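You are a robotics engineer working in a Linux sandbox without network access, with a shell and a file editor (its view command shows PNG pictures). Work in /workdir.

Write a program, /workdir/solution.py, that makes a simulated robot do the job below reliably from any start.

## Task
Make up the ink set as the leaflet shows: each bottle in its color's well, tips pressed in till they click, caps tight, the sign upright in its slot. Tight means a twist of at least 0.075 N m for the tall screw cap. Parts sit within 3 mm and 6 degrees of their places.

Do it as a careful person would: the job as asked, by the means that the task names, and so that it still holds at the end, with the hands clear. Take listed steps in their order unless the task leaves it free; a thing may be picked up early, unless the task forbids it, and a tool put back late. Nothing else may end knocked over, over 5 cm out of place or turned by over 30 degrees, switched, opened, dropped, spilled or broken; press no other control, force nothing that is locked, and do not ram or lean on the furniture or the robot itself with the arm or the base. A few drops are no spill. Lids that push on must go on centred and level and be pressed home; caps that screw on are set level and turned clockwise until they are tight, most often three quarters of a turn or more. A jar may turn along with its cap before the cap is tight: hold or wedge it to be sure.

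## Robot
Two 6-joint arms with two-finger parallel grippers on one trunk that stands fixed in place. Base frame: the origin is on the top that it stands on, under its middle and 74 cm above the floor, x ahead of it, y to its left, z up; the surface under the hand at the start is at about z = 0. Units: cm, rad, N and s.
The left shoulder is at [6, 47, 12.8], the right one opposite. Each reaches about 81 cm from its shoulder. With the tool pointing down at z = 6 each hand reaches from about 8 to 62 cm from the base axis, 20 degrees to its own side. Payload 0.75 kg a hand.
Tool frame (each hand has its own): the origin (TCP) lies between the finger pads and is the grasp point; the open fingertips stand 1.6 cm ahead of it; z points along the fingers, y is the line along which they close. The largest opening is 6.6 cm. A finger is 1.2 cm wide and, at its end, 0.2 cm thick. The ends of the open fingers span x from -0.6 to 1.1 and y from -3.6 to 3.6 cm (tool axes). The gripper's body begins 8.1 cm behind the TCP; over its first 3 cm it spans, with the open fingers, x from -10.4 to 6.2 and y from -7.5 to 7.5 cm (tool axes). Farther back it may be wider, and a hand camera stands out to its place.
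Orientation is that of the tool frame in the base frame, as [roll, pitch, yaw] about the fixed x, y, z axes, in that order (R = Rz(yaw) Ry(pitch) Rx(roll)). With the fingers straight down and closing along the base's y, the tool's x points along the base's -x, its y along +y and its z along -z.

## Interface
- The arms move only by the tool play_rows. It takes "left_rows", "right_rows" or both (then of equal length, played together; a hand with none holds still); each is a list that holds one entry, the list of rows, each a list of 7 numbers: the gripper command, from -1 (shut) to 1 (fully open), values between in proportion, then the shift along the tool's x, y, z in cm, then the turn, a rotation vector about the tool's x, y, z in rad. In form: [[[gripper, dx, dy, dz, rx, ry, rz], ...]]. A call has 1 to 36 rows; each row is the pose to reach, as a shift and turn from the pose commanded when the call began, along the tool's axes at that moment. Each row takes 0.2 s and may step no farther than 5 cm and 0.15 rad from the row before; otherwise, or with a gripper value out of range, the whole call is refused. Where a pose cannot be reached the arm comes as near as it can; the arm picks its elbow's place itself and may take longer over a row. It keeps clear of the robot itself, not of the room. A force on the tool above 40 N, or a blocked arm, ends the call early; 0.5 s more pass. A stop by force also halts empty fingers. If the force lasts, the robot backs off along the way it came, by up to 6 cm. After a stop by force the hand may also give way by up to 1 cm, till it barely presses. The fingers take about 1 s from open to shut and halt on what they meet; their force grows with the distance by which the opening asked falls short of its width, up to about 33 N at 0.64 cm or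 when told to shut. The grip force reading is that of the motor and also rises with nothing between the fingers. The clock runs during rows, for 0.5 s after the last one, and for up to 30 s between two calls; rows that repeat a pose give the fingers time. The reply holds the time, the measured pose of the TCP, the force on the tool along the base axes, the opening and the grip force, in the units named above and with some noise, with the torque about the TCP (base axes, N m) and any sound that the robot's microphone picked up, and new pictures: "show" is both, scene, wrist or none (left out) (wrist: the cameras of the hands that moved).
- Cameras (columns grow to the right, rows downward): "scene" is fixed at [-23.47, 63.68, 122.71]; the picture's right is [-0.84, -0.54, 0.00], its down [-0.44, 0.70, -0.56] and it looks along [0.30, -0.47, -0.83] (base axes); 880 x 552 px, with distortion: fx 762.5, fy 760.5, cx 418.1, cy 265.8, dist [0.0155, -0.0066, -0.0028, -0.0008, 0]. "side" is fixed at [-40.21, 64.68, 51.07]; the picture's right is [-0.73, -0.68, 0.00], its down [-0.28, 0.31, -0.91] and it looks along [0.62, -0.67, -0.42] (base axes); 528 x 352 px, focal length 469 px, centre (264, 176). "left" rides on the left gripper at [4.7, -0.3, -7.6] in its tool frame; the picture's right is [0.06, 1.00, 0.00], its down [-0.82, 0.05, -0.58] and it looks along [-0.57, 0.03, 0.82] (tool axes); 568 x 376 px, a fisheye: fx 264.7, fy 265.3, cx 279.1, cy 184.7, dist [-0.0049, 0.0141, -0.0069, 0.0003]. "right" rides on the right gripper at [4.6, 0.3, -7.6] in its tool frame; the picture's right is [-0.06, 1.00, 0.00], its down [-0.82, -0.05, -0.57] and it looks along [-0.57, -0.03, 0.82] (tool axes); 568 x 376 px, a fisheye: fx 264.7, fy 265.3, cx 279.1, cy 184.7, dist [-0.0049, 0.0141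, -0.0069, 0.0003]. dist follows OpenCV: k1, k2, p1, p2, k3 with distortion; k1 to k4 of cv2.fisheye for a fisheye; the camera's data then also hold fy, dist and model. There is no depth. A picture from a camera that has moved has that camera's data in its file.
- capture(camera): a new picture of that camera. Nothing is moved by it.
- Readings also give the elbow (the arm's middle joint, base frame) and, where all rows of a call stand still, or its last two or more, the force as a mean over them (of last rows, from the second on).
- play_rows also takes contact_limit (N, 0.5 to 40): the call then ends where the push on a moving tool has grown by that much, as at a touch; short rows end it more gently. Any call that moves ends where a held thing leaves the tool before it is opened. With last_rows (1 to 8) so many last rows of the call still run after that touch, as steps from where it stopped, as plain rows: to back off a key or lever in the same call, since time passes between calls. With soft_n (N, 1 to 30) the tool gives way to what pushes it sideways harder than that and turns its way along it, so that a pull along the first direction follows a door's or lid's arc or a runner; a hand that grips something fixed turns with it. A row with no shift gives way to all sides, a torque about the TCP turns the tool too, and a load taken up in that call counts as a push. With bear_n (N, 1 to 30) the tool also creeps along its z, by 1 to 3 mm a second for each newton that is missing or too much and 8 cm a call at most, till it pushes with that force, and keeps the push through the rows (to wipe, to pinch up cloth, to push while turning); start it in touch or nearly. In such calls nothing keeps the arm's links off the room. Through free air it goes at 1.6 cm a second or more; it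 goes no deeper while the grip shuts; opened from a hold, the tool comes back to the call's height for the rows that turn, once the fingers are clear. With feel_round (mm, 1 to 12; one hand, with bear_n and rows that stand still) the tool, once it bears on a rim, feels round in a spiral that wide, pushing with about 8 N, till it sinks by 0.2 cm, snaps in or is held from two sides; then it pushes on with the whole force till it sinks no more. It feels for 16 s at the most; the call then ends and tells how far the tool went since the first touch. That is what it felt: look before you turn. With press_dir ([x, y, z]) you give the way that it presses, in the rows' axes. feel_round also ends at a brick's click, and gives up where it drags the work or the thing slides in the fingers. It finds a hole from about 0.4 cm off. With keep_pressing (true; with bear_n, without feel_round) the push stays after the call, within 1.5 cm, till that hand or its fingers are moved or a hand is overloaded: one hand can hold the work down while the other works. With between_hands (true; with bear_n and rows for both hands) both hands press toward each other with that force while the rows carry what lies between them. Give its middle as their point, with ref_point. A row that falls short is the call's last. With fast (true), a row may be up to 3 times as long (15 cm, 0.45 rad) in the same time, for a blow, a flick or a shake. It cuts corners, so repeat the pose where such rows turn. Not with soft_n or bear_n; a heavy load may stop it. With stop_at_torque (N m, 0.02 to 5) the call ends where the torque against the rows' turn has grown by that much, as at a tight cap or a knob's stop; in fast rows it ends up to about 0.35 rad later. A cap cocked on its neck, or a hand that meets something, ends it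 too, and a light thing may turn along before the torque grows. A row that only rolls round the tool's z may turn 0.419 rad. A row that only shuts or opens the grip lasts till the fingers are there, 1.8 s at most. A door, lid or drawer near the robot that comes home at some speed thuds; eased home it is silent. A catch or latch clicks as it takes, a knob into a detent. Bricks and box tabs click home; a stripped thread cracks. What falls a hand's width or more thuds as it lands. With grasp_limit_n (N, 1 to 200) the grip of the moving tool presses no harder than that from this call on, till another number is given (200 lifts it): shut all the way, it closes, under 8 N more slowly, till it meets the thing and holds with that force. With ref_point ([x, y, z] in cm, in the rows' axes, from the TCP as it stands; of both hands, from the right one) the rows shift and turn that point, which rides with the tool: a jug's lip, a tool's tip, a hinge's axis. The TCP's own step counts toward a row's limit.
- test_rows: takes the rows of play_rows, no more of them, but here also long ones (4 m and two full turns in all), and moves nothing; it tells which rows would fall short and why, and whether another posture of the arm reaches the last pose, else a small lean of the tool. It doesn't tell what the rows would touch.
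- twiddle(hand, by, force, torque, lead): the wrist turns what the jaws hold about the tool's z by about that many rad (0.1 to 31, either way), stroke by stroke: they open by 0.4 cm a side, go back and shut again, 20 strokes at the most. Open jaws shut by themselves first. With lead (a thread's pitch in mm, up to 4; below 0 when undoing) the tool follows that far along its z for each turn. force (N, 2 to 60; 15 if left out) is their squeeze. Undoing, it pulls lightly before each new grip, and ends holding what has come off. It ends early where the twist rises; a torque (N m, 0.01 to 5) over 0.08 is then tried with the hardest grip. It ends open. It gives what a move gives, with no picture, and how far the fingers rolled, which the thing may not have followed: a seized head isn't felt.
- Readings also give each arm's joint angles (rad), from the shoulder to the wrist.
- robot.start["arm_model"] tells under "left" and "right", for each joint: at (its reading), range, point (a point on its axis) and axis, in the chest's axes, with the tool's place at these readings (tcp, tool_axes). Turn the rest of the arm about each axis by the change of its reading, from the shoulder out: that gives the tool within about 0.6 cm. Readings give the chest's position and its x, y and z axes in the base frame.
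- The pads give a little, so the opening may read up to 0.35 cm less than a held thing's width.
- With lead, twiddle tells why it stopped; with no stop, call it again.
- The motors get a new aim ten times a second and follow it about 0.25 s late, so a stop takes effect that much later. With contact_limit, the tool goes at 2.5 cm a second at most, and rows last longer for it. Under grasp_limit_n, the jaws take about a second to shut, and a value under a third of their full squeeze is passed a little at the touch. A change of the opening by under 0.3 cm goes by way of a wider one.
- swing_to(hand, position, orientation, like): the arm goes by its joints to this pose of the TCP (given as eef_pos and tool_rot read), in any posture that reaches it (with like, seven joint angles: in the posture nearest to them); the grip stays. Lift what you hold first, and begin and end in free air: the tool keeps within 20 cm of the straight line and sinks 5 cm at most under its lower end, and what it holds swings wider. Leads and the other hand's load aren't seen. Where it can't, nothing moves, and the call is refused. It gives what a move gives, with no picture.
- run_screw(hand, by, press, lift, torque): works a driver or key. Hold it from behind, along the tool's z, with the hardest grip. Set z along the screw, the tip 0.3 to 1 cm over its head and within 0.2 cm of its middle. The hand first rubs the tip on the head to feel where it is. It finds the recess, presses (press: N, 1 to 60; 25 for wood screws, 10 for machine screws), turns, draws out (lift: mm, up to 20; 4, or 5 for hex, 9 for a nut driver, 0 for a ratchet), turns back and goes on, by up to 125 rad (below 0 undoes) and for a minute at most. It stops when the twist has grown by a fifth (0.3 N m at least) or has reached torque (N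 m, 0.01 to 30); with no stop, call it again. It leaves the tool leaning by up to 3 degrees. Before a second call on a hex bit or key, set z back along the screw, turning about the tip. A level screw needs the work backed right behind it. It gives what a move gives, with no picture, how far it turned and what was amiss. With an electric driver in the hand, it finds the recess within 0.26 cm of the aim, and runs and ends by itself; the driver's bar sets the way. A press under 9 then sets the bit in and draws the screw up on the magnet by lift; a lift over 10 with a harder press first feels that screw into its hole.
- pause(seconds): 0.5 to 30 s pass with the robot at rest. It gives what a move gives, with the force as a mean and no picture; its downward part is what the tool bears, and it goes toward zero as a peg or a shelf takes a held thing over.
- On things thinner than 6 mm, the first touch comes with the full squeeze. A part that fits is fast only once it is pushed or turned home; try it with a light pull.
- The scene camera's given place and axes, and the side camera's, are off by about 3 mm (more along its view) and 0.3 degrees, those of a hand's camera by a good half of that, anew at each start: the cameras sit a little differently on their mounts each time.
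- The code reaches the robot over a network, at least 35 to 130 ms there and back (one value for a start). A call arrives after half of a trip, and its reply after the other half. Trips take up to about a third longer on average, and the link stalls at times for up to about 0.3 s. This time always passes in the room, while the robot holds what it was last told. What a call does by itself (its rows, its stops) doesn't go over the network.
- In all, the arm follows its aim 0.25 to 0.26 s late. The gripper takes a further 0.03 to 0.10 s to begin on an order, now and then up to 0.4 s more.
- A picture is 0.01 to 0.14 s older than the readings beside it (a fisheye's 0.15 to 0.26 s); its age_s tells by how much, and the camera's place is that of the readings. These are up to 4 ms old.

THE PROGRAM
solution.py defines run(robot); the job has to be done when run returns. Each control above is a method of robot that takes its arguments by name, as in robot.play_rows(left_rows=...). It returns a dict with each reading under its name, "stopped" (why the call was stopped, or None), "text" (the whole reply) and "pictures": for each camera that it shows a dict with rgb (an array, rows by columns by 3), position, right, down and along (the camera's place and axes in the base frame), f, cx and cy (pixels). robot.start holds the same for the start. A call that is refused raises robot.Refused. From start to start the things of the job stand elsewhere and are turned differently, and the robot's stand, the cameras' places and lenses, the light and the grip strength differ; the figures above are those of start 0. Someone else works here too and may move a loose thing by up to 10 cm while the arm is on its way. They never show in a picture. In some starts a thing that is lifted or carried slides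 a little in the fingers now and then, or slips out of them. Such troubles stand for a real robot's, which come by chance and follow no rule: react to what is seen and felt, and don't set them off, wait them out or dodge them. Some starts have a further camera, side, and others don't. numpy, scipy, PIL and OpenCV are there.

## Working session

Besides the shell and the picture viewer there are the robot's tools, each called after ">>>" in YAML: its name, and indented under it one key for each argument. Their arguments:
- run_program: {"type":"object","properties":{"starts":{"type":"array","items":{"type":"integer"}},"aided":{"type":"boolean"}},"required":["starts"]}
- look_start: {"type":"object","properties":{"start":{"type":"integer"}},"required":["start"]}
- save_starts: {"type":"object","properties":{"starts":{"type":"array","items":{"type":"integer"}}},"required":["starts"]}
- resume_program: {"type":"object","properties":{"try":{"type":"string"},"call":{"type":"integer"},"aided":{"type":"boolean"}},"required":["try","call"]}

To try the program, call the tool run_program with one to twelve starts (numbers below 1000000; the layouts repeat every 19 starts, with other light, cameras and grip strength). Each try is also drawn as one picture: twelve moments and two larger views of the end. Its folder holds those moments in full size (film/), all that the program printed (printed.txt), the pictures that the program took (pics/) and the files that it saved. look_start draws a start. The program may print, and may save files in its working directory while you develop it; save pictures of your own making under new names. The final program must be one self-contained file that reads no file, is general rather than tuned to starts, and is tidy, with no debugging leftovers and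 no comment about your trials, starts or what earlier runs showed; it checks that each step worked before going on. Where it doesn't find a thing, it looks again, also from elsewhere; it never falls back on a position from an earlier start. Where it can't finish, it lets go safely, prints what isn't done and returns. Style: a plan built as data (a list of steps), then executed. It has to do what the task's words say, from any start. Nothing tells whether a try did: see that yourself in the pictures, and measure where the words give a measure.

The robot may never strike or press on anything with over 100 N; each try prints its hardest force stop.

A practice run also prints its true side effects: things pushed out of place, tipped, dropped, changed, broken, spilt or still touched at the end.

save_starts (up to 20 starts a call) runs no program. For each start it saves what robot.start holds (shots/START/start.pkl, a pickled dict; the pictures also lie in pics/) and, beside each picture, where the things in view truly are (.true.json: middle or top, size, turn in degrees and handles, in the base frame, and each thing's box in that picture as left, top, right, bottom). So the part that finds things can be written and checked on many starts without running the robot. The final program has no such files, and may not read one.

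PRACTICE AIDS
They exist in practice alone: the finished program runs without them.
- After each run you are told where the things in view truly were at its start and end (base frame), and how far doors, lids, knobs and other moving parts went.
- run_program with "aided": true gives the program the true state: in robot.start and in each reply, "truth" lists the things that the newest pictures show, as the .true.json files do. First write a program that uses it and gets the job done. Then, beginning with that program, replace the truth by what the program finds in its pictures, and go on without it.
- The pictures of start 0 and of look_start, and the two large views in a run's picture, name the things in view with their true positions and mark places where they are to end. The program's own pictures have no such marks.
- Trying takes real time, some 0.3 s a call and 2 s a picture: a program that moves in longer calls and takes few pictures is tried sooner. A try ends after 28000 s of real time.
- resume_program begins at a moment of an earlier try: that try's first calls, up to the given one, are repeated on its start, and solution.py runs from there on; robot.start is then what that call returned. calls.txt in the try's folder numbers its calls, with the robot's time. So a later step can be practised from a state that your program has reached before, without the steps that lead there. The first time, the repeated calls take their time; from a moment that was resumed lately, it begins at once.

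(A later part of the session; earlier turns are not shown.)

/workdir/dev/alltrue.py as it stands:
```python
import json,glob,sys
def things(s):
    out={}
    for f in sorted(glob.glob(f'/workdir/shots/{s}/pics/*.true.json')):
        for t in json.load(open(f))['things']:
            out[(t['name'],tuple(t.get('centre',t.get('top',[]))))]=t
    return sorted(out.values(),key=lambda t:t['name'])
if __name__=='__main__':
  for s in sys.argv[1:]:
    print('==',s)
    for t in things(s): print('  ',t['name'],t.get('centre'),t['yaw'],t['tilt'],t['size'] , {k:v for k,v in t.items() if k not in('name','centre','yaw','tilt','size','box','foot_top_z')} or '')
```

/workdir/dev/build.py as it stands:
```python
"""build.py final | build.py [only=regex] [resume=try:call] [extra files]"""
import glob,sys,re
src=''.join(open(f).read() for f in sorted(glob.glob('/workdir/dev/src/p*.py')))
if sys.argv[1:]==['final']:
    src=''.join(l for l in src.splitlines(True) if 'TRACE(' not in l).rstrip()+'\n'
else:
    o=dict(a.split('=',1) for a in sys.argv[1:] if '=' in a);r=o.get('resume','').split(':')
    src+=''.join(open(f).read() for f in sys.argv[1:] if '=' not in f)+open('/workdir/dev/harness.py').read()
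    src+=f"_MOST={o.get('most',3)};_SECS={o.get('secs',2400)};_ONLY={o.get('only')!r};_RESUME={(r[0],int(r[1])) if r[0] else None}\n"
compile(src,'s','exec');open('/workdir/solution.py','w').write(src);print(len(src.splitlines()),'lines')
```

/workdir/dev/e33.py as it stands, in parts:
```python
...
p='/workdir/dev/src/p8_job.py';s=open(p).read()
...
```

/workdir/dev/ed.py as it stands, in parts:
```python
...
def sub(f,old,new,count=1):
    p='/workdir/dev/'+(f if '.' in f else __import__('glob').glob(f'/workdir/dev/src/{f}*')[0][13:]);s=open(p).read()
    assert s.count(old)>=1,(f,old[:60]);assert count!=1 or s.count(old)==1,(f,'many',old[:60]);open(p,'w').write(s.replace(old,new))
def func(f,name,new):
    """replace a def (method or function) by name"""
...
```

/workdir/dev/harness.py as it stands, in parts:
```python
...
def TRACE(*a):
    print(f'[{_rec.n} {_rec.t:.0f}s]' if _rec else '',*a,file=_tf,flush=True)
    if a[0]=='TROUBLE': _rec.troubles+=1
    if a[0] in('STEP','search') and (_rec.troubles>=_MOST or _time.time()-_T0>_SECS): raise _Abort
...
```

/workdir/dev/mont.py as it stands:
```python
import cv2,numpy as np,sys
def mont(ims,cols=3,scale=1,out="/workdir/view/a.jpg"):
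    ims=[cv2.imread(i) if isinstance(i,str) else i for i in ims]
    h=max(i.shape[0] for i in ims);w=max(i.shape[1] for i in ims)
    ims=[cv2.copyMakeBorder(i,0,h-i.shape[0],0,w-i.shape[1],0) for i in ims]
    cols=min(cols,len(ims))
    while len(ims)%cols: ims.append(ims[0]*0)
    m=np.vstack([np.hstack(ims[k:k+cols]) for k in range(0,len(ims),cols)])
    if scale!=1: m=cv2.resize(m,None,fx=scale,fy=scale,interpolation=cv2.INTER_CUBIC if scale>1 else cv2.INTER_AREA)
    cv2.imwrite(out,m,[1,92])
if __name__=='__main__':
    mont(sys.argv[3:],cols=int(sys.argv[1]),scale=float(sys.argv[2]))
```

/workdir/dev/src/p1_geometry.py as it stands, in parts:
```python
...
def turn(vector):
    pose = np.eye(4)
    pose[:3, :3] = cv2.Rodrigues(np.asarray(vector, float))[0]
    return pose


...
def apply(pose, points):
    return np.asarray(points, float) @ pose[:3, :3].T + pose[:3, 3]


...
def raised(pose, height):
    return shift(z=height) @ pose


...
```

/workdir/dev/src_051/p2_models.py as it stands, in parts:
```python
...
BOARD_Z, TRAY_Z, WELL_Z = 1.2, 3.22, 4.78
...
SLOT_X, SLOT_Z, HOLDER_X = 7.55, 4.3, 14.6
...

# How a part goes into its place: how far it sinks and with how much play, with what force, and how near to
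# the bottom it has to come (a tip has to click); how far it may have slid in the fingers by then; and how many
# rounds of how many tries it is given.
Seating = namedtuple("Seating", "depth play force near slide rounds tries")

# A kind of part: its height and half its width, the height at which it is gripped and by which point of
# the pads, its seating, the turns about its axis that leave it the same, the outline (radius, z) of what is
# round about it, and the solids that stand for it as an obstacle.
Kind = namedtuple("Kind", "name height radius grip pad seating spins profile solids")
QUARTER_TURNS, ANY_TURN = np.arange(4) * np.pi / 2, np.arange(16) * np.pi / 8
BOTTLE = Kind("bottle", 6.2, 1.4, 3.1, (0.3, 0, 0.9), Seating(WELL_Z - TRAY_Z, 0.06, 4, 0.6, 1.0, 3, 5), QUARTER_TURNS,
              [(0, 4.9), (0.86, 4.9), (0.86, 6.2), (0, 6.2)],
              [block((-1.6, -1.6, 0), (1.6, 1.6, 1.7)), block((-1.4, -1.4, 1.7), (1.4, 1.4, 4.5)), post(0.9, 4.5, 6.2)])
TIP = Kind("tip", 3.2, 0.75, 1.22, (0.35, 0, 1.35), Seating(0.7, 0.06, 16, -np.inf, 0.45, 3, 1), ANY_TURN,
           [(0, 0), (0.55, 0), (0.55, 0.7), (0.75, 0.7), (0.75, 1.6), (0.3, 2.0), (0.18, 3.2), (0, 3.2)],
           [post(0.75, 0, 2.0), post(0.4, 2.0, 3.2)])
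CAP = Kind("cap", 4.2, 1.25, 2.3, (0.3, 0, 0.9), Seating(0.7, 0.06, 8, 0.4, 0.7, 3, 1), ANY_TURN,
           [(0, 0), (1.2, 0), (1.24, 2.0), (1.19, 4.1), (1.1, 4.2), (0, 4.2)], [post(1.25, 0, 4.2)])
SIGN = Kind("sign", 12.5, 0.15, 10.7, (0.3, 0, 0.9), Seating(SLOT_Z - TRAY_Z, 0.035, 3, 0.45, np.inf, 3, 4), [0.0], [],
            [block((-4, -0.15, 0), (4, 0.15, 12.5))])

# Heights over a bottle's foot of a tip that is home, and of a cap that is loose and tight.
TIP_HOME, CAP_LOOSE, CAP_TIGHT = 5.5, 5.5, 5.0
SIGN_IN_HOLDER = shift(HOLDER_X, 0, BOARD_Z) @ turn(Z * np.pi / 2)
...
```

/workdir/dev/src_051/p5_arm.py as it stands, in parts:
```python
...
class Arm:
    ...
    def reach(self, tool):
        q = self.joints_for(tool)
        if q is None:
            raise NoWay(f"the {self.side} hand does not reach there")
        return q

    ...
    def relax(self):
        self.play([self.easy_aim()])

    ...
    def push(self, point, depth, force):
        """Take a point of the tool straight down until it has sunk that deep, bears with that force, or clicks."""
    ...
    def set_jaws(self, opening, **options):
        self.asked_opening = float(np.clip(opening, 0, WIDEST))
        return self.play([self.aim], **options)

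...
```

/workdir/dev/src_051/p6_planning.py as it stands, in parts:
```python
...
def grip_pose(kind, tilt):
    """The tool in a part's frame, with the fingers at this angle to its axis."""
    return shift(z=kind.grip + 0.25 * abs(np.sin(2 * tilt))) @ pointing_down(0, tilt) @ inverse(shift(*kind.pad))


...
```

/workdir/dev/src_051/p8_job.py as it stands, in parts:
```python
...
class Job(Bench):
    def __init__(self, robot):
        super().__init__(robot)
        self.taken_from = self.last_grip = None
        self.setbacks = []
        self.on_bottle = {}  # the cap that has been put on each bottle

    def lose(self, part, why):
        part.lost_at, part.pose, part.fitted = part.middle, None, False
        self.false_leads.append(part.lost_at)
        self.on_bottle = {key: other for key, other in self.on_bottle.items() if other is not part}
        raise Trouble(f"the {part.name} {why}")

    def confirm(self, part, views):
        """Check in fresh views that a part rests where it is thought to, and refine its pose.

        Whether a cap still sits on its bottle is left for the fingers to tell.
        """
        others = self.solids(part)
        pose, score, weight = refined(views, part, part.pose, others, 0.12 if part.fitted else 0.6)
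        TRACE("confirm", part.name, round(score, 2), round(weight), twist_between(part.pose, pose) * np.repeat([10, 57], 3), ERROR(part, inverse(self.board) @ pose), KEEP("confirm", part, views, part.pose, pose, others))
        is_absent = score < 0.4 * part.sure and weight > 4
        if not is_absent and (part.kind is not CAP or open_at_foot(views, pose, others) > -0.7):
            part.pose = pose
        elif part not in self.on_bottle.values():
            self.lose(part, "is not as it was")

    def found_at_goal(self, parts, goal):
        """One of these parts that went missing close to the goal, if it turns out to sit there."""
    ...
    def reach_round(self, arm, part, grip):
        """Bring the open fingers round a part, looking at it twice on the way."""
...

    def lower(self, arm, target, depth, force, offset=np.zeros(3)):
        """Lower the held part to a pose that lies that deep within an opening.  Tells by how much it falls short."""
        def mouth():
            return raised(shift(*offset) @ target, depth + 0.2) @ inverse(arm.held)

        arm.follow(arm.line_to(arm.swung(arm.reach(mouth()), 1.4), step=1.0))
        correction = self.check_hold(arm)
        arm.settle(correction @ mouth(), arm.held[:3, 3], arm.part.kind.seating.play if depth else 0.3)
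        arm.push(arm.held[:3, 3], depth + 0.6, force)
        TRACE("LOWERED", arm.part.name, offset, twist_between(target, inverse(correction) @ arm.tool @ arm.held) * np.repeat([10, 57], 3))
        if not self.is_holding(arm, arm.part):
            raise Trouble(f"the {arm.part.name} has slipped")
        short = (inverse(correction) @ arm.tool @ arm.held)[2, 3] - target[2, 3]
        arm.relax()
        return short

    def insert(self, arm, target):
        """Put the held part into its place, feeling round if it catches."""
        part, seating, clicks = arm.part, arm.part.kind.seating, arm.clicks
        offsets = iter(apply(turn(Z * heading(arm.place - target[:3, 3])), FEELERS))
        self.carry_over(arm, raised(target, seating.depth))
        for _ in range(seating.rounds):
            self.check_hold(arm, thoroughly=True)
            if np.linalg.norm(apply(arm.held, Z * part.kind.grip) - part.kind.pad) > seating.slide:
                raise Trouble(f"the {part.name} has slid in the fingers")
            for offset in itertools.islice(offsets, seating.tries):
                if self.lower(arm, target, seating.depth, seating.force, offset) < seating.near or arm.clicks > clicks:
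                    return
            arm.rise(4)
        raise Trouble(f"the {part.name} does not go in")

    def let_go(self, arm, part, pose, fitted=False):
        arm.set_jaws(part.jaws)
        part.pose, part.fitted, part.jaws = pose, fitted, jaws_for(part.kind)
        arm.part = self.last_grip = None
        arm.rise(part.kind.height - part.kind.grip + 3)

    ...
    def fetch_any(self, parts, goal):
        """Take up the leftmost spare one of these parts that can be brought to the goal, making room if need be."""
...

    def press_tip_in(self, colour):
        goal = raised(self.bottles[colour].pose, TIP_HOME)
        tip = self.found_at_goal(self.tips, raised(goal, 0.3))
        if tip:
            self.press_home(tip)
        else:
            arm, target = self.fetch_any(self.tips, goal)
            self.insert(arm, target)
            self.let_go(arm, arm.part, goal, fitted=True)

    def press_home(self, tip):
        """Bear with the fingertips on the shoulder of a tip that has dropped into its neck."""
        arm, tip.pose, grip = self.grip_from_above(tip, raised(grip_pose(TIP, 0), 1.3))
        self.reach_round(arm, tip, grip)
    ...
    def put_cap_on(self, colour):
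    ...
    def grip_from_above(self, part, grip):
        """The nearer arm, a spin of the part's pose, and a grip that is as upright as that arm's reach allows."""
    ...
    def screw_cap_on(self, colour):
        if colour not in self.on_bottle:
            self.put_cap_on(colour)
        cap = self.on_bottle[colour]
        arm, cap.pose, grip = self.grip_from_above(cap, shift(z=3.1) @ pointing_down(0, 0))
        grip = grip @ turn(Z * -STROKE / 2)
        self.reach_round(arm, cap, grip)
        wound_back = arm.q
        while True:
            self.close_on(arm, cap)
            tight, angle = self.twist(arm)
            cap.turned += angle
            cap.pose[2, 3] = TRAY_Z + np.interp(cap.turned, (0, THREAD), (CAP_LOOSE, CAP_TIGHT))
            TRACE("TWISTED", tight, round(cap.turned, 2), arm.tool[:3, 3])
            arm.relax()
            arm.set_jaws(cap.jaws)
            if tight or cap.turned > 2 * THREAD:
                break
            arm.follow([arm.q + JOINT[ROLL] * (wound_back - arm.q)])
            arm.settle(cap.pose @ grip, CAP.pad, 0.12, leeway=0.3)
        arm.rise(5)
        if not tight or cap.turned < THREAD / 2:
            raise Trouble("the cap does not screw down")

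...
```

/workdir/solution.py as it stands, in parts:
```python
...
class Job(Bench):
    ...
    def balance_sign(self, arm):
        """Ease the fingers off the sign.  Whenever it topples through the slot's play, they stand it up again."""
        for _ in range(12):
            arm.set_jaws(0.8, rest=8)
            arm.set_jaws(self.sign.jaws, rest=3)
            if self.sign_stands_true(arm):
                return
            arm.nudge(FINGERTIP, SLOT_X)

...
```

```bash
cd /workdir/dev; cp -r src src_052; cat > e35.py <<'EOF'
from ed import *
sub('p2','''# How a part goes into its place: how far it sinks and with how much play, with what force, and how near to
# the bottom it has to come (a tip has to click); how far it may have slid in the fingers by then; and how many
# rounds of how many tries it is given.
Seating = namedtuple("Seating", "depth play force near slide rounds tries")
''','''# How a part goes into its place: how far it sinks and with how much play, with what force, and how near to
# the bottom it has to come; how far it may have slid in the fingers by then; how many rounds of tries it is
# given, and from what heights.  A tip that sticks takes its bottle along, so it is lifted only a little.
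Seating = namedtuple("Seating", "depth play force near slide rounds heights")
HOVER = 1.4
IN_WELL = Seating(WELL_Z - TRAY_Z, 0.06, 4, 0.6, 1.0, 3, [HOVER] * 5)
IN_NECK = Seating(0.7, 0.06, 16, 0.2, 0.45, 1, [HOVER] + [0.3] * 4)
ON_NECK = Seating(0.7, 0.06, 8, 0.4, 0.7, 3, [HOVER])
IN_SLOT = Seating(SLOT_Z - TRAY_Z, 0.035, 3, 0.45, np.inf, 3, [HOVER] * 4)
''')
sub('p2','Seating(WELL_Z - TRAY_Z, 0.06, 4, 0.6, 1.0, 3, 5)','IN_WELL')
sub('p2','Seating(0.7, 0.06, 16, -np.inf, 0.45, 3, 1)','IN_NECK')
sub('p2','Seating(0.7, 0.06, 8, 0.4, 0.7, 3, 1)','ON_NECK')
sub('p2','Seating(SLOT_Z - TRAY_Z, 0.035, 3, 0.45, np.inf, 3, 4), [0.0], [],\n            [block','IN_SLOT, [0.0], [], [block')
sub('p2','''# Heights over a bottle's foot of a tip that is home, and of a cap that is loose and tight.
TIP_HOME, CAP_LOOSE, CAP_TIGHT = 5.5, 5.5, 5.0''','''# Heights of a tip and of a cap over the foot of their bottle.
TIP_LOOSE, TIP_HOME, CAP_LOOSE, CAP_TIGHT = 5.8, 5.5, 5.5, 5.0''')
sub('p8','def lower(self, arm, target, depth, force, offset=np.zeros(3)):','def lower(self, arm, target, depth, force, height=HOVER, offset=np.zeros(3)):')
sub('p8','arm.reach(mouth()), 1.4), step','arm.reach(mouth()), height), step')
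sub('p8','''            for offset in itertools.islice(offsets, seating.tries):
                if self.lower(arm, target, seating.depth, seating.force, offset) < seating.near or arm.clicks > clicks:
                    return
''','''            for height, offset in zip(seating.heights, offsets):
                short = self.lower(arm, target, seating.depth, seating.force, height, offset)
                if short < seating.near or arm.clicks > clicks:
                    return
''')
func('p8','press_tip_in','''    def press_tip_in(self, colour):
        loose, home = (raised(self.bottles[colour].pose, height) for height in (TIP_LOOSE, TIP_HOME))
        tip, has_clicked = self.found_at_goal(self.tips, loose), False
        if not tip:
            arm, target = self.fetch_any(self.tips, home)
            tip, clicks = arm.part, arm.clicks
            self.insert(arm, target)
            self.let_go(arm, tip, loose, fitted=True)
            has_clicked = arm.clicks > clicks
        if not has_clicked:
            self.press_home(tip)
        tip.pose = home
''')
EOF
cat ed.py; python e35.py; grep -n -A32 "def press_tip_in" src/p8_job.py
```

```text
import re
def sub(f,old,new,count=1):
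    p='/workdir/dev/'+(f if '.' in f else __import__('glob').glob(f'/workdir/dev/src/{f}*')[0][13:]);s=open(p).read()
    assert s.count(old)>=1,(f,old[:60]);assert count!=1 or s.count(old)==1,(f,'many',old[:60]);open(p,'w').write(s.replace(old,new))
def func(f,name,new):
    """replace a def (method or function) by name"""
    p=__import__('glob').glob(f'/workdir/dev/src/{f}*')[0];L=open(p).read().split('\n')
    i=[k for k,l in enumerate(L) if re.match(rf'\s*def {name}\(',l)];assert len(i)==1,(name,i);i=i[0];ind=len(L[i])-len(L[i].lstrip())
    j=i+1
    while j<len(L) and (not L[j].strip() or len(L[j])-len(L[j].lstrip())>ind): j+=1
    while not L[j-1].strip(): j-=1
    new=new.strip('\n')
    if not new:
        while j<len(L) and not L[j].strip(): j+=1
    L[i:j]=new.split('\n') if new else [];open(p,'w').write('\n'.join(L))
250:    def press_tip_in(self, colour):
251-        loose, home = (raised(self.bottles[colour].pose, height) for height in (TIP_LOOSE, TIP_HOME))
252-        tip, has_clicked = self.found_at_goal(self.tips, loose), False
253-        if not tip:
254-            arm, target = self.fetch_any(self.tips, home)
255-            tip, clicks = arm.part, arm.clicks
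256-            self.insert(arm, target)
257-            self.let_go(arm, tip, loose, fitted=True)
258-            has_clicked = arm.clicks > clicks
259-        if not has_clicked:
260-            self.press_home(tip)
261-        tip.pose = home
262-
263-    def press_home(self, tip):
264-        """Bear with the fingertips on the shoulder of a tip that has dropped into its neck."""
265-        arm, tip.pose, grip = self.grip_from_above(tip, raised(grip_pose(TIP, 0), 1.3))
266-        self.reach_round(arm, tip, grip)
267-        clicks = arm.clicks
268-        arm.set_jaws(0)
269-        arm.push(TIP.pad, 1.2, 22)
270-        arm.relax()
271-        self.let_go(arm, tip, raised(tip.pose, -0.3), fitted=True)
272-        if arm.clicks == clicks:
273-            self.lose(tip, "has not clicked")
274-
275-    def put_cap_on(self, colour):
276-        goal = raised(self.bottles[colour].pose, CAP_LOOSE)
277-        cap = self.found_at_goal(self.caps, goal)
278-        if cap:
279-            self.on_bottle[colour] = cap
280-            return
281-        arm, target = self.fetch_any(self.caps, goal)
282-        self.insert(arm, target)
```

```bash
cd /workdir/dev; cat src/p4_finding.py
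```

```text
# ---------------------------------------------------------------------------------------------
# Finding parts
# ---------------------------------------------------------------------------------------------

def relative_change(inside, outside):
    return (inside - outside) / (np.maximum(inside, outside).mean(-1, keepdims=True) + 25)


def cap_contrast(inside, outside):
    return np.clip(-relative_change(inside, outside).mean(-1) / 0.45, 0, 1) * is_dark(inside) * is_plain(inside)


def tip_contrast(inside, outside):
    change = relative_change(inside, outside)
    return np.clip(np.maximum(change.mean(-1) / 0.15, (change[..., 2] - change[..., 0]) / 0.2), 0, 1) * is_white(inside)


def bottle_contrast(colour):
    def contrast(inside, outside):
        hue, saturation, _ = to_hsv(inside)
        inked = (np.abs(wrapped(hue - colour.hue, 360)) < colour.width) * np.clip(saturation / 0.2 - 1.2, 0, 1)
        return np.clip(np.linalg.norm(relative_change(inside, outside), axis=-1) / 0.3, 0, 1) * inked
    return contrast


def is_white(rgb):
    return is_pale(rgb) & (rgb[..., 2] > 0.82 * rgb[..., 0])


def is_plain(rgb):
    return np.ptp(rgb, axis=-1) < 12 + 0.3 * rgb.max(-1)


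def jaws_for(kind, gap=1.5):
    """How far the fingers open to go round a part."""
    return 2 * gap if kind is SIGN else 2 * kind.radius + gap


class Part:
    """One thing of the set: how it looks, and where it is while that is known."""

    def __init__(self, name, kind, edges, contrast, sure):
        self.name, self.kind, self.edges, self.contrast, self.sure = name, kind, edges, contrast, sure
        self.pose = self.lost_at = None
        self.fitted, self.turned = False, 0.0
        self.jaws = jaws_for(kind)

    @property
    def middle(self):
        return middle_of(self.kind, self.pose)


def blob_scores(views, part, cells, others):
    """For each spot, how well something of the part's size and colour, with edges all round, stands out there."""
    points = np.c_[cells, floor_height(cells) + part.kind.radius + 0.3]
    totals, weights = np.zeros((2, len(cells))), np.full(len(cells), 4.0)
    for view in views:
        seen = np.flatnonzero(view.scale(points) > 4)
        seen = seen[view.sees(points[seen], view.blockers(others))]
        pixels, scale = view.project(points[seen])[:, None], view.scale(points[seen])
        spokes = part.kind.radius * scale[:, None, None] * circle(1, 0, 12)[:, :2]
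        inside = sample(view.image, pixels + 0.4 * spokes[:, ::2]).mean(1, keepdims=True)
        contrast = part.contrast(inside, sample(view.image, pixels + 1.8 * spokes))
        grain = sample(view.grain, pixels + spokes)
        totals[0, seen] += scale * np.sort(np.minimum(contrast[:, :6], contrast[:, 6:]))[:, :4].mean(1)
        totals[1, seen] += scale * (np.linalg.norm(grain, axis=-1).mean(1) - np.linalg.norm(grain.mean(1), axis=-1))
        weights[seen] += scale
    return (totals / weights).prod(0)


def outline_scores(views, model, pose, offsets, others):
    """How well a model's outline shows with the pose shifted by each offset, and how much of it is in sight."""
    total, weight = np.zeros(len(offsets)), 0.0
    for view in views:
        outlines, blockers = model(apply(inverse(pose), view.eye)), view.blockers(others)
        worth = min(view.scale(pose[:3, 3]), 20) / sum(len(edges.points) for edges in outlines)
        for edges in outlines:
            points, normals = apply(pose, edges.points), edges.normals @ pose[:3, :3].T
            seen = view.sees(points, blockers)
            points, normals = points[seen], normals[seen]
            outward = unit(view.project(points + 0.01 * normals) - view.project(points))
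            doubled = np.c_[outward[:, 0] ** 2 - outward[:, 1] ** 2, 2 * outward.prod(1)]
            pixels = view.project(points + offsets[:, None])
            match = (sample(view.grain, pixels) * doubled).sum(-1)
            total += worth * np.where(edges.inside(sample(view.image, pixels - 2 * outward)), match, 0).sum(1)
            weight += worth * len(points)
    return total / (weight + 2), weight


def flat_grid(reach_x, reach_y, step):
    lines = [np.arange(-reach, reach + step / 2, step) for reach in (reach_x, reach_y, 0)]
    return np.array(list(itertools.product(*lines)))


Sighting = namedtuple("Sighting", "pose score weight")


def middle_of(kind, pose):
    return apply(pose, Z * kind.height / 2)


def best_near(views, part, pose, pivot, turns, offsets, others, toll=0.2):
    """The best of a pose's shifted and then turned variants.  The farther off one is, the better it has to fit."""
    choices = []
    for vector in turns:
        swing = shift(*pivot) @ turn(vector) @ shift(*-pivot)
        scores = outline_scores(views, part.edges, swing @ pose, offsets @ swing[:3, :3].T, others)[0]
        scores -= toll * np.hypot(np.linalg.norm(offsets, axis=1), 4 * np.linalg.norm(vector))
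        choices.append((scores.max(), swing @ shift(*offsets[scores.argmax()]) @ pose))
    return max(choices, key=lambda choice: choice[0])[1]


def fitted(views, part, guess, pivot, spread, others):
    pose = fit_bodies(views, [Body(part.edges, guess, spread)], pivot, others).poses[0]
    scores, weight = outline_scores(views, part.edges, pose, np.zeros((1, 3)), others)
    return Sighting(pose, scores[0], weight)


def open_at_foot(views, pose, others):
    """How much speaks for a cap being open at this pose's foot, as an open end is much darker than its rim."""
    evidence = 0.0
    for view, (z, outward) in itertools.product(views, ((0, -1), (CAP.height, 1))):
        end, rim = (apply(pose, circle(radius, z, 12)) for radius in (0.4, 1.05))
        if outward * unit(view.eye - end[0]) @ pose[:3, 2] > 0.33 and view.sees(end, view.blockers(others)).all():
            inside, around = (np.median(sample(view.image, view.project(points))) + 1 for points in (end, rim))
            trust = min(around / 10, 1) * np.clip(view.scale(end[0]) / 6 - 1.3, 0, 1)
            evidence += outward * trust * np.clip((inside / around - 0.65) / 0.3, -1, 1)
    return evidence


def refined(views, part, pose, others, doubt=0.3):
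    """Fit a part that rests within about this distance of a pose."""
    if part.kind is SIGN:
        pivot, spread = pose[:3, 3], [0.08, 0.1, 0.03, 0.003, 0.015, 0.012]
        turns, offsets = np.outer(np.arange(-0.14, 0.15, 0.02), Y), flat_grid(0, 0.3, 0.1)
    else:
        pivot, spread = middle_of(part.kind, pose), [0.06, 0.06, 0.03, 0, 0, 0.04]
        yaws = [0] if is_upright(pose) and part.kind is not BOTTLE else np.linspace(-0.4, 0.4, 5) * doubt
        turns, offsets = np.outer(yaws, Z), flat_grid(doubt, doubt, 0.06)
    guess = best_near(views, part, pose, pivot, turns, offsets, others)
    return fitted(views, part, guess, pivot, np.diag(spread), others)


def fit_in_hand(views, part, pose, tool, others, swivel=0.006):
    """Fit a part that the tool holds about at this pose."""
    spread = np.kron(np.eye(2), tool[:3, :3]) * [0.07, 0.015, 0.07, 0.002, swivel, 0.002]
    return fitted(views, part, pose, apply(tool, part.kind.pad), spread, others)


def slid_in_hand(views, part, pose, tool, others):
    """Fit a held part that may have slid and turned between the pads."""
    turns = np.outer(np.linspace(-1.4, 1.4, 15) / part.kind.height, tool[:3, 1])
    offsets = flat_grid(0.8, 0.8, 0.08)[:, :2] @ tool[:3, [0, 2]].T
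    guess = best_near(views, part, pose, apply(tool, part.kind.pad), turns, offsets, others)
    return fit_in_hand(views, part, guess, tool, others, swivel=0.02)


def examine(views, part, spot, others):
    """The resting pose near a spot in which the part fits the pictures best."""
    kind, found = part.kind, []
    point = np.array([*spot, floor_height(spot) + kind.radius])
    views = [view for view in views if view.sees(point[None], view.blockers(others))[0]]
    views = sorted(views, key=lambda view: -view.scale(point))[:5]
    ways = [(standing(*spot), 4 if kind is BOTTLE else 1, kind.radius),
            (lying(kind, *spot, 0), 8 if kind is CAP else 16, kind.height / 2)]
    for (pose, count, reach), level in itertools.product(ways, np.unique(floor_height(point + circle(1.2, 0)))):
        pose = raised(pose, level - floor_height(spot))
        turns, offsets = np.outer(ANY_TURN[:count], Z), flat_grid(reach + 0.3, kind.radius, kind.radius / 5)
        guess = best_near(views[:3], part, pose, point, turns, offsets, others, toll=0)
        found.append(refined(views, part, guess, others))
    best = max(found, key=lambda sighting: sighting.score)
    if kind is CAP and open_at_foot(views, best.pose, others) < 0:
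        return best._replace(pose=best.pose @ shift(z=CAP.height) @ turn(X * np.pi))
    return best


def peaks(scores, cells, apart, least):
    scores = scores.copy()
    while scores.max(initial=0) > least:
        best = cells[scores.argmax()]
        yield best, scores.max()
        scores[np.linalg.norm(cells - best, axis=1) < apart] = 0


def clear_of(solids, cells, margin):
    points = np.c_[cells, floor_height(cells) + 0.4]
    return cells[np.all([Obstacles([solid]).distances(points)[0] > margin for solid in solids], axis=0)]


def sightings(views, part, cells, others, count):
    """The likeliest resting poses of a part on these cells, best first, scored by outline and blob together."""
    cells, found = clear_of(others, cells, 0.7 * part.kind.radius), []
    for spot, blob in itertools.islice(peaks(blob_scores(views, part, cells, others), cells, 2.5, 0.02), count):
        sighting = examine(views, part, spot, others)
        on_label = Obstacles([LABEL]).clearance(middle_of(part.kind, sighting.pose)[None]) < 1.1
        found.append(sighting._replace(score=sighting.score + blob / 2 - 0.18 * on_label))  # it looks like a lying tip
    return sorted(found, key=lambda sighting: -sighting.score)
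```

```bash
cd /workdir/dev; cat > e36.py <<'EOF'
from ed import *
sub('p4','''        self.pose = self.lost_at = None
        self.fitted, self.turned = False, 0.0
''','''        self.pose = self.lost_at = None
        self.bottle = None  # the one that it has been put on
        self.fitted, self.has_clicked, self.turned = False, False, 0.0
''')
sub('p8','''        self.on_bottle = {}  # the cap that has been put on each bottle
''','')
sub('p8','''        part.lost_at, part.pose, part.fitted = part.middle, None, False
''','''        part.lost_at, part.pose, part.bottle, part.fitted = part.middle, None, None, False
''')
sub('p8','''        self.on_bottle = {key: other for key, other in self.on_bottle.items() if other is not part}
''','')
sub('p8','elif part not in self.on_bottle.values():','elif not (part.kind is CAP and part.bottle):')
func('p8','put_cap_on','')
func('p8','press_tip_in','''    def put_on(self, bottle, parts, dropped, pressed):
        """Give a bottle one of these parts, unless it has one already.  The heights are those at which it would sit."""
        placed = [part for part in parts if part.bottle is bottle]
        part = placed[0] if placed else self.found_at_goal(parts, raised(bottle.pose, dropped))
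        if part:
            part.bottle = bottle
        else:
            arm, target = self.fetch_any(parts, raised(bottle.pose, pressed))
            part, clicks = arm.part, arm.clicks
            self.insert(arm, target)
            part.bottle, part.has_clicked, part.turned = bottle, arm.clicks > clicks, 0.0
            self.let_go(arm, part, target, fitted=True)
        return part

    def press_tip_in(self, colour):
        tip = self.put_on(self.bottles[colour], self.tips, TIP_LOOSE, TIP_HOME)
        if not tip.has_clicked:
            self.press_home(tip)
''')
func('p8','press_home','''    def press_home(self, tip):
        """Bear with the fingertips on the shoulder of a tip that sits in its neck but has not clicked."""
        tip.pose = raised(tip.bottle.pose, TIP_LOOSE)
        arm, tip.pose, grip = self.grip_from_above(tip, raised(grip_pose(TIP, 0), 1.3))
        self.reach_round(arm, tip, grip)
        clicks = arm.clicks
        arm.set_jaws(0)
        arm.push(TIP.pad, 1.2, 22)
        arm.relax()
        tip.has_clicked = arm.clicks > clicks
        TRACE("PRESSED", tip.has_clicked)
        self.let_go(arm, tip, raised(tip.bottle.pose, TIP_HOME), fitted=True)
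        if not tip.has_clicked:
            self.lose(tip, "has not clicked")
''')
sub('p8','''        if colour not in self.on_bottle:
            self.put_cap_on(colour)
        cap = self.on_bottle[colour]
''','''        cap = self.put_on(self.bottles[colour], self.caps, CAP_LOOSE, CAP_LOOSE)
''')
EOF
python e36.py; grep -n "on_bottle" src/* harness.py lib.py; cat harness.py
```

```text
harness.py:57:        parts=[{k:v for k,v in p.__dict__.items() if k not in('kind','edges','contrast','sure')} for p in job.parts],on={k:job.parts.index(p) for k,p in job.on_bottle.items()})
harness.py:81:            job.base=st['base'];job.__dict__.update(st.get('more',{}));job.fixed=[Solid(*x) for x in st['fixed']];job.on_bottle={k:job.parts[i] for k,i in st['on'].items()}
lib.py:122:    job.base=st['base'];job.fixed=[Solid(*x) for x in st['fixed']];job.on_bottle={k:job.parts[i] for k,i in st['on'].items()};job.__dict__.update(st.get('more',{}))


# ---- development harness ----
import pickle as _pk, time as _time, os as _os, re as _re, json as _json, glob as _glob, copy as _copy, traceback as _tb
np.set_printoptions(precision=2,suppress=True,linewidth=200)
cv2.setNumThreads(1)
def lean(pose):
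    """Angle between a frame's z and the vertical."""
    return float(np.arccos(np.clip(pose[2, 2], -1, 1)))


class _Rec:
    def __init__(s,r):
        s._r=r;s.start=r.start;s.n=0;s.t=0;s.troubles=0;s.truth=[];s.hard={};s.f=open('log.pkl','wb');_pk.dump(('start',{},r.start),s.f)
    def __getattr__(s,name):
        a=getattr(s._r,name)
        if name=='Refused': return a
        def call(**kw):
            try: o=a(**kw)
            except Exception as e:
                s.n+=1;_pk.dump((name,kw,{'refused':str(e)}),s.f);s.f.flush();TRACE('REFUSED',name,e);raise
            s.n+=1;s.t=o.get('t',s.t);o['wall']=_time.time()
            for p in (o.get('pictures') or {}).values(): p['call']=s.n
            _pk.dump((name,kw,o),s.f);s.f.flush()
            if o.get('pictures'): s.truth=o.get('truth') or []
            odd={k:v for k,v in o.items() if v and k not in('text','t','wall','pictures','truth','taken','stops so far') and not k.startswith('stopped in') and not k.startswith(('left_','right_','chest')) and 'joints allow' not in k}
            for k in [k for k in odd if 'hardest' in k]:
                if s.hard.get(k)==odd[k]: del odd[k]
                else: s.hard[k]=odd[k];print('PRESS',s.n,k,odd[k])
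            if odd: TRACE('  !',name,odd)
            return o
        return call
_rec=None;_tf=None;_OFF=None
def TRACE(*a):
    print(f'[{_rec.n} {_rec.t:.0f}s]' if _rec else '',*a,file=_tf,flush=True)
    if a[0]=='TROUBLE': _rec.troubles+=1
    if a[0] in('STEP','search') and (_rec.troubles>=_MOST or _time.time()-_T0>_SECS): raise _Abort
class _Abort(Exception): pass
_T0=_time.time()
def ERROR(part,pose):
    m=middle_of(part.kind,pose);c=[t for t in _rec.truth if part.name in t['name']]
    if not c: return ''
    t=min(c,key=lambda t:np.linalg.norm(t['centre']-_OFF-m));e=m-(t['centre']-_OFF)
    return f"err{np.round(e*10,1)} tilt {np.degrees(lean(pose)):.0f}/{t['tilt']}" if np.linalg.norm(e)<3 else 'err?'
_vi=View.__init__
def _init(s,picture,pose,balance,solids=()): _vi(s,picture,pose,balance,solids);s.call=picture.get('call');s.balance=balance
View.__init__=_init
def KEEP(tag,part,views,before,after,extra):
    plain=lambda S:[tuple(x) for x in S]
    with open('keep.pkl','ab') as f:
        _pk.dump((tag,_rec.n,part.name,[(v.call,v.pose,v.balance,np.packbits(v.free>0),plain(v.solids)) for v in views],before,after,plain(extra) if isinstance(extra,list) else extra,
                  [(t['centre']-_OFF,t['yaw'],t['tilt']) for t in _rec.truth if part.name in t['name']]),f)
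    return ''
def CHECKPOINT(job,step):
    st=dict(n=_rec.n,goal=step.goal,base=job.base,more=dict(board=job.board),fixed=[tuple(x) for x in job.fixed],
        arms=[{k:v for k,v in a.__dict__.items() if k not in('robot','reply','part')} for a in job.arms],
        parts=[{k:v for k,v in p.__dict__.items() if k not in('kind','edges','contrast','sure')} for p in job.parts],on={k:job.parts.index(p) for k,p in job.on_bottle.items()})
    with open('states.pkl','ab') as f: _pk.dump(st,f)
    return f'cpu {_time.process_time():.0f}'
def _all(f):
    f=open(f,'rb')
    while True:
        try: yield _pk.load(f)
        except Exception: return
_run=run
def run(robot):
    global _rec,_tf,_OFF
    _tf=open('trace.txt','w');_rec=_Rec(robot);t=_time.time()
    s=int(_re.search(r'start(\d+)',_os.getcwd()).group(1))%19
    _OFF=np.array([29.4+[0,5,-5,5,5,5,5,-5,5,0,0,-5,5,-5,-5,5,0,-5,0][s],[0,-5,5,5,-5,5,5,0,0,0,5,5,5,5,5,0,5,5,0][s],0])
    try:
        if not(_RESUME or _ONLY): return _run(_rec)
        plan=make_plan()
        if _RESUME:
            d=_glob.glob(f'/workdir/runs/{_RESUME[0]}')[0];now=_rec.start;_rec.start=next(_all(d+'/log.pkl'))[2]
            if 'arm_model' not in _rec.start: _rec.start=_pk.load(open(d+'/first.pkl','rb'))
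            _pk.dump(_rec.start,open('first.pkl','wb'))
        job=Job(_rec)
        if _RESUME:
            st=[x for x in _all(d+'/states.pkl') if x['n']==_RESUME[1]][0];_rec.n=st['n']
            job.base=st['base'];job.__dict__.update(st.get('more',{}));job.fixed=[Solid(*x) for x in st['fixed']];job.on_bottle={k:job.parts[i] for k,i in st['on'].items()}
            for a,x in zip(job.arms,st['arms']): a.__dict__.update(x);'left_opening' in now and a.note(now)
            for p,x in zip(job.parts,st['parts']): p.__dict__.update(x)
            plan=plan[[x.goal for x in plan].index(st['goal']):]
        for step in plan:
            if not _ONLY or _re.search(_ONLY+'|tray found|surveyed|hands',step.goal):
                carry_out(job,step) or print('Not done:',step.goal)
    except _Abort: print('ABORTED')
    except Exception: TRACE(_tb.format_exc());print(_tb.format_exc()[-900:])
    finally: print('real',round(_time.time()-t),'cpu',round(_time.process_time()),'calls',_rec.n)
```

```bash
cd /workdir/dev; cat > e37.py <<'EOF'
from ed import *
sub('p8','arm.set_jaws(self.sign.jaws, rest=3)','arm.set_jaws(self.sign.jaws, rest=10)')
sub('harness.py',"not in('kind','edges','contrast','sure')} for p in job.parts],on={k:job.parts.index(p) for k,p in job.on_bottle.items()})","not in('kind','edges','contrast','sure','bottle')} for p in job.parts],on={p.bottle.name.split()[0]:job.parts.index(p) for p in job.caps if p.bottle})")
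sub('harness.py',";job.on_bottle={k:job.parts[i] for k,i in st['on'].items()}",";[setattr(job.parts[i],'bottle',job.bottles[k]) for k,i in st['on'].items()]")
sub('lib.py',"job.on_bottle={k:job.parts[i] for k,i in st['on'].items()};","")
EOF
python e37.py; python build.py resume=052_start319970:344 only='blue tip|orange tip' most=4; cd /tmp/x_start1 && python /workdir/solution.py
```

```text
2015 lines
```

>>> resume_program:
  try: "052_start319970"
  call: 344
  aided: true

```text
start 319970: the program ran to its end; ended at 746 s after 59 calls; force stops 0; side effects: none; picture: runs/053_start319970/film.png
truly, at the start (base frame, cm): square red bottle middle [43.7, 40.8, 3.1], turned -115.0 degrees; square orange bottle middle [21.0, -9.6, 4.3], turned -93.0 degrees; square yellow bottle middle [33.1, 29.4, 4.3], turned 32.0 degrees; square green bottle middle [34.2, 34.6, 4.3], turned -85.0 degrees; square blue bottle middle [20.1, 19.6, 4.3], turned 117.0 degrees; square purple bottle middle [14.8, 30.1, 4.3], turned 135.0 degrees; rainbow sign middle [43.7, 5.0, 7.5], turned -90.0 degrees; dropper tip middle [8.6, 12.8, 1.6], turned 29.0 degrees; tall screw cap middle [47.9, -29.5, 1.2], turned -157.0 degrees; dropper tip middle [14.3, 7.6, 2.8], turned 51.0 degrees; tall screw cap middle [26.6, -14.3, 3.3], turned 103.0 degrees; dropper tip middle [15.2, 1.4, 2.8], turned -9.0 degrees; tall screw cap middle [50.5, -22.8, 1.2], turned -94.0 degrees; dropper tip middle [21.7, -31.3, 1.6], turned 72.0 degrees; tall screw cap middle [39.5, -23.1, 3.3], turned 86.0 degrees; dropper tip middle [45.9, -15.0, 2.8], turned 82.0 degrees
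truly, at the end (base frame, cm): square red bottle middle [26.0, 12.1, 6.3], turned 180.0 degrees; square orange bottle middle [25.9, 5.1, 6.3], turned -90.0 degrees; square yellow bottle middle [25.9, -1.9, 6.3], turned -1.0 degrees; square green bottle middle [32.8, 12.0, 6.3], turned -89.0 degrees; square blue bottle middle [32.7, 5.1, 6.3], turned 90.0 degrees; square purple bottle middle [32.8, -2.0, 6.3], turned -90.0 degrees; rainbow sign middle [43.4, 5.0, 7.4], turned -90.0 degrees; dropper tip middle [32.8, 12.0, 10.3], turned 74.0 degrees; tall screw cap middle [47.9, -29.5, 1.2], turned -157.0 degrees; dropper tip middle [26.0, 12.1, 10.3], turned 72.0 degrees; tall screw cap middle [26.6, -14.3, 3.3], turned 103.0 degrees; dropper tip middle [32.7, 5.1, 10.3], turned 14.0 degrees; tall screw cap middle [50.5, -22.8, 1.2], turned -94.0 degrees; dropper tip middle [21.7, -31.3, 1.6], turned 72.0 degrees; tall screw cap middle [39.5, -23.1, 3.3], turned 86.0 degrees; dropper tip middle [26.0, 5.1, 10.4], turned 104.0 degrees
real 132 cpu 5 calls 403
```

```bash
cd /workdir/dev; W=150 ./tr 053_start319970 360 410 'follow|settle| view |travel|tray'; python build.py resume=052_start319970:393 only='orange tip' most=4
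```

```text
[360 682s] inhand tip (0.58, '[-0.21 -0. 0.22 -0. -0.07 0.]') 15 err[-0.7 0.5 0.3] tilt 1/1 err[-0.7 0.3 0.1] tilt 2/1 
[365 687s] push 0.14 N 1.8 [-0.23 2.6 0.29 1.3 0.36 -0.58] [-0.27 0.11] [-1.7, 2.4, 3.4] 1.37
[366 688s] push 0.33 N 3.1 [0.15 8.13 -2.91 -0.37 5.27 -0.47] [-0.35 0.53] [-4.7, 7.9, 3.5] 1.37
[367 688s] push 0.41 N 6.6 [0.57 9.63 -2.52 -1.44 1.58 0.65] [0.03 -0.01] [-1.7, 2.8, 9.1] 1.37
[368 689s] push 0.56 N 9.8 [0.54 11.5 -0.53 -0.69 1.33 0.44] [-0.41 0.38] [-3.2, 3.0, 9.9] 1.37
[369 690s] ! play_rows {'heard': 'snap'}
[369 690s] push 0.85 N 11.5 [0.09 16.35 0.75 -1.09 1.96 0.03] [-0.52 1.13] [0.3, -1.3, 13.3] 1.37
[369 690s] LOWERED tip [-0.02 0.03 0.] [-0.89 1.16 0.03 0.7 0.27 -0.19]
[372 694s] STEP orange tip clicked in cpu 3
[372 694s] PICK tip right tilt 15 cost 2.3 [16.65 -20.12 2.77] U -> [-3.36 -0.01 8.72] U
[375 704s] confirm tip 0.59 17 [-0.45 0.68 0.07 0. 0. -0.03] err[-0.1 -0.5 -0.2] tilt 0/0 
[377 706s] confirm tip 0.41 20 [0.65 0.75 0.07 0. 0. 0.02] err[0.6 0.2 -0.1] tilt 0/0 
[380 709s] closed tip 1.37
[380 709s] slip [0.04 0.22 -1.51 -0.47 0.41 0.15]
[386 724s] inhand+ tip (0.43, '[0.1 -0.15 -1.04 -0.01 -0.03 0.]') 23 err[-0.7 0.9 -2.4] tilt 0/1 err[-0.7 0.5 -1.4] tilt 1/1 
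[388 727s] inhand tip (0.51, '[-0.11 -0.04 0.12 -0.01 -0.04 0.]') 15 err[-0.7 0.2 -1.3] tilt 1/1 err[-0.6 0.3 -1.4] tilt 1/1 
[394 733s] push 0.4 N 0 [0.03 5.89 2.21 0.48 -1.93 0.03] [-0.22 -0.25] [-2.9, -7.6, 1.2] 1.37
[395 734s] push 0.51 N 2.2 [-0.05 7.98 1.89 0.6 -1.05 -0.12] [-0.26 -0.43] [-2.6, -6.9, 3.2] 1.37
[396 735s] push 0.54 N 5.5 [-0.36 8.37 2.39 2.06 -1.69 0.8] [-0.39 -0.38] [-0.1, 1.0, 7.1] 1.37
[397 736s] push 0.72 N 7.1 [-0.67 12.26 1.24 2.23 -1.01 0.44] [-0.26 -0.42] [-0.4, -3.2, 8.9] 1.37
[398 736s] push 0.77 N 10.4 [-0.46 12.45 2.39 2.2 -1.68 0.71] [-0.42 -0.52] [2.1, 3.3, 12.9] 1.37
[399 737s] ! play_rows {'heard': 'snap'}
[399 737s] push 0.95 N 12.9 [-0.84 14.4 4.54 2.64 -2.78 0.32] [-0.44 -0.93] [4.7, 13.0, 18.7] 1.37
[399 737s] LOWERED tip [-0.01 -0.04 0.] [-0.31 -1.24 -0.13 -0.32 0.56 -0.18]
[402 741s] STEP hands clear cpu 5
2015 lines
```

>>> resume_program:
  try: "052_start319970"
  call: 393
  aided: true

```text
start 319970: the program ran to its end; ended at 772 s after 28 calls; force stops 0; side effects: none; picture: runs/054_start319970/film.png
truly, at the start (base frame, cm): square red bottle middle [43.7, 40.8, 3.1], turned -115.0 degrees; square orange bottle middle [21.0, -9.6, 4.3], turned -93.0 degrees; square yellow bottle middle [33.1, 29.4, 4.3], turned 32.0 degrees; square green bottle middle [34.2, 34.6, 4.3], turned -85.0 degrees; square blue bottle middle [20.1, 19.6, 4.3], turned 117.0 degrees; square purple bottle middle [14.8, 30.1, 4.3], turned 135.0 degrees; rainbow sign middle [43.7, 5.0, 7.5], turned -90.0 degrees; dropper tip middle [8.6, 12.8, 1.6], turned 29.0 degrees; tall screw cap middle [47.9, -29.5, 1.2], turned -157.0 degrees; dropper tip middle [14.3, 7.6, 2.8], turned 51.0 degrees; tall screw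 cap middle [26.6, -14.3, 3.3], turned 103.0 degrees; dropper tip middle [15.2, 1.4, 2.8], turned -9.0 degrees; tall screw cap middle [50.5, -22.8, 1.2], turned -94.0 degrees; dropper tip middle [21.7, -31.3, 1.6], turned 72.0 degrees; tall screw cap middle [39.5, -23.1, 3.3], turned 86.0 degrees; dropper tip middle [45.9, -15.0, 2.8], turned 82.0 degrees
truly, at the end (base frame, cm): square red bottle middle [26.0, 12.1, 6.3], turned 180.0 degrees; square orange bottle middle [25.9, 5.1, 6.3], turned -90.0 degrees; square yellow bottle middle [25.9, -1.9, 6.3], turned -1.0 degrees; square green bottle middle [32.8, 12.1, 6.3], turned -89.0 degrees; square blue bottle middle [32.8, 5.1, 6.3], turned 90.0 degrees; square purple bottle middle [32.8, -2.0, 6.3], turned -90.0 degrees; rainbow sign middle [43.4, 5.0, 7.4], turned -90.0 degrees; dropper tip middle [32.8, 12.0, 10.3], turned 74.0 degrees; tall screw cap middle [47.9, -29.5, 1.2], turned -157.0 degrees; dropper tip middle [26.0, 12.1, 10.3], turned 72.0 degrees; tall screw cap middle [26.6, -14.3, 3.3], turned 103.0 degrees; dropper tip middle [32.8, 5.0, 10.3], turned 15.0 degrees; tall screw cap middle [50.5, -22.8, 1.2], turned -94.0 degrees; dropper tip middle [21.7, -31.3, 1.6], turned 72.0 degrees; tall screw cap middle [39.5, -23.1, 3.3], turned 86.0 degrees; dropper tip middle [26.0, 5.1, 10.3], turned 104.0 degrees
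real 82 cpu 3 calls 421
```

```bash
cd /workdir/dev; cat > x_weak.py <<'EOF'

_lw=Job.lower;_mode=[-1]
def _lower(self,arm,target,depth,force,height=HOVER,offset=np.zeros(3)):
    if arm.part.kind is TIP and depth:
        first=height==HOVER
        if first: _mode[0]+=1
        m=_mode[0]%3
        if first: TRACE('MODE',m)
        if m==0 and first: force=5
        if m==1: force=8
        if m==2 and first: offset=offset+apply(turn(Z*_mode[0]*1.3),X*0.3)
    return _lw(self,arm,target,depth,force,height,offset)
Job.lower=_lower
EOF
python build.py resume=052_start777518:288 only='tip' most=5 x_weak.py
```

```text
2028 lines
```

>>> resume_program:
  try: "052_start777518"
  call: 288
  aided: true

```text
start 777518: the program ran to its end; ended at 2372 s after 546 calls; force stops 1, the hardest at 41 N; side effects: none; picture: runs/055_start777518/film.png
truly, at the start (base frame, cm): square red bottle middle [6.7, 27.1, 1.4], turned -142.0 degrees; square orange bottle middle [32.2, 17.0, 4.3], turned 25.0 degrees; square yellow bottle middle [14.8, 12.3, 4.3], turned 62.0 degrees; square green bottle middle [41.6, 13.0, 4.3], turned -118.0 degrees; square blue bottle middle [32.1, 34.8, 3.1], turned 109.0 degrees; square purple bottle middle [18.7, 5.6, 4.3], turned -162.0 degrees; rainbow sign middle [43.7, 0.0, 7.5], turned -90.0 degrees; dropper tip middle [52.4, -30.7, 0.7], turned -84.0 degrees; tall screw cap middle [27.8, -35.3, 1.2], turned 179.0 degrees; dropper tip middle [38.4, -26.9, 2.8], turned 88.0 degrees; tall screw cap middle [15.2, 0.4, 3.3], turned 111.0 degrees; dropper tip middle [16.3, -13.9, 2.8], turned -81.0 degrees; tall screw cap middle [17.8, -35.1, 1.2], turned 11.0 degrees; dropper tip middle [13.7, 7.8, 2.8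], turned 30.0 degrees; tall screw cap middle [43.8, -14.2, 3.3], turned -12.0 degrees; dropper tip middle [41.9, -34.3, 1.6], turned -55.0 degrees
truly, at the end (base frame, cm): square red bottle middle [26.0, 6.9, 6.3], turned -180.0 degrees; square orange bottle middle [26.0, 0.0, 6.3], turned -1.0 degrees; square yellow bottle middle [26.0, -7.0, 6.3], turned 90.0 degrees; square green bottle middle [32.8, 7.0, 6.3], turned 179.0 degrees; square blue bottle middle [32.8, -0.1, 6.3], turned 90.0 degrees; square purple bottle middle [41.6, -20.3, 2.6], turned 91.0 degrees; rainbow sign middle [43.5, 0.0, 7.4], turned -90.0 degrees; dropper tip middle [41.5, -16.3, 2.7], turned -1.0 degrees; tall screw cap middle [27.8, -35.3, 1.2], turned 179.0 degrees; dropper tip middle [26.0, 0.0, 10.3], turned 111.0 degrees; tall screw cap middle [15.2, 0.4, 3.3], turned 111.0 degrees; dropper tip middle [32.8, -0.1, 10.3], turned -149.0 degrees; tall screw cap middle [17.8, -35.1, 1.2], turned 11.0 degrees; dropper tip middle [32.8, 7.0, 10.3], turned 52.0 degrees; tall screw cap middle [43.8, -14.2, 3.3], turned -12.0 degrees; dropper tip middle [32.0, -7.9, 4.4], turned -48.0 degrees
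purple tip clicked in: the tip does not go in
purple tip clicked in: the tip is not as it was
purple tip clicked in: no tip is to be found
ABORTED
real 1949 cpu 660 calls 834
```

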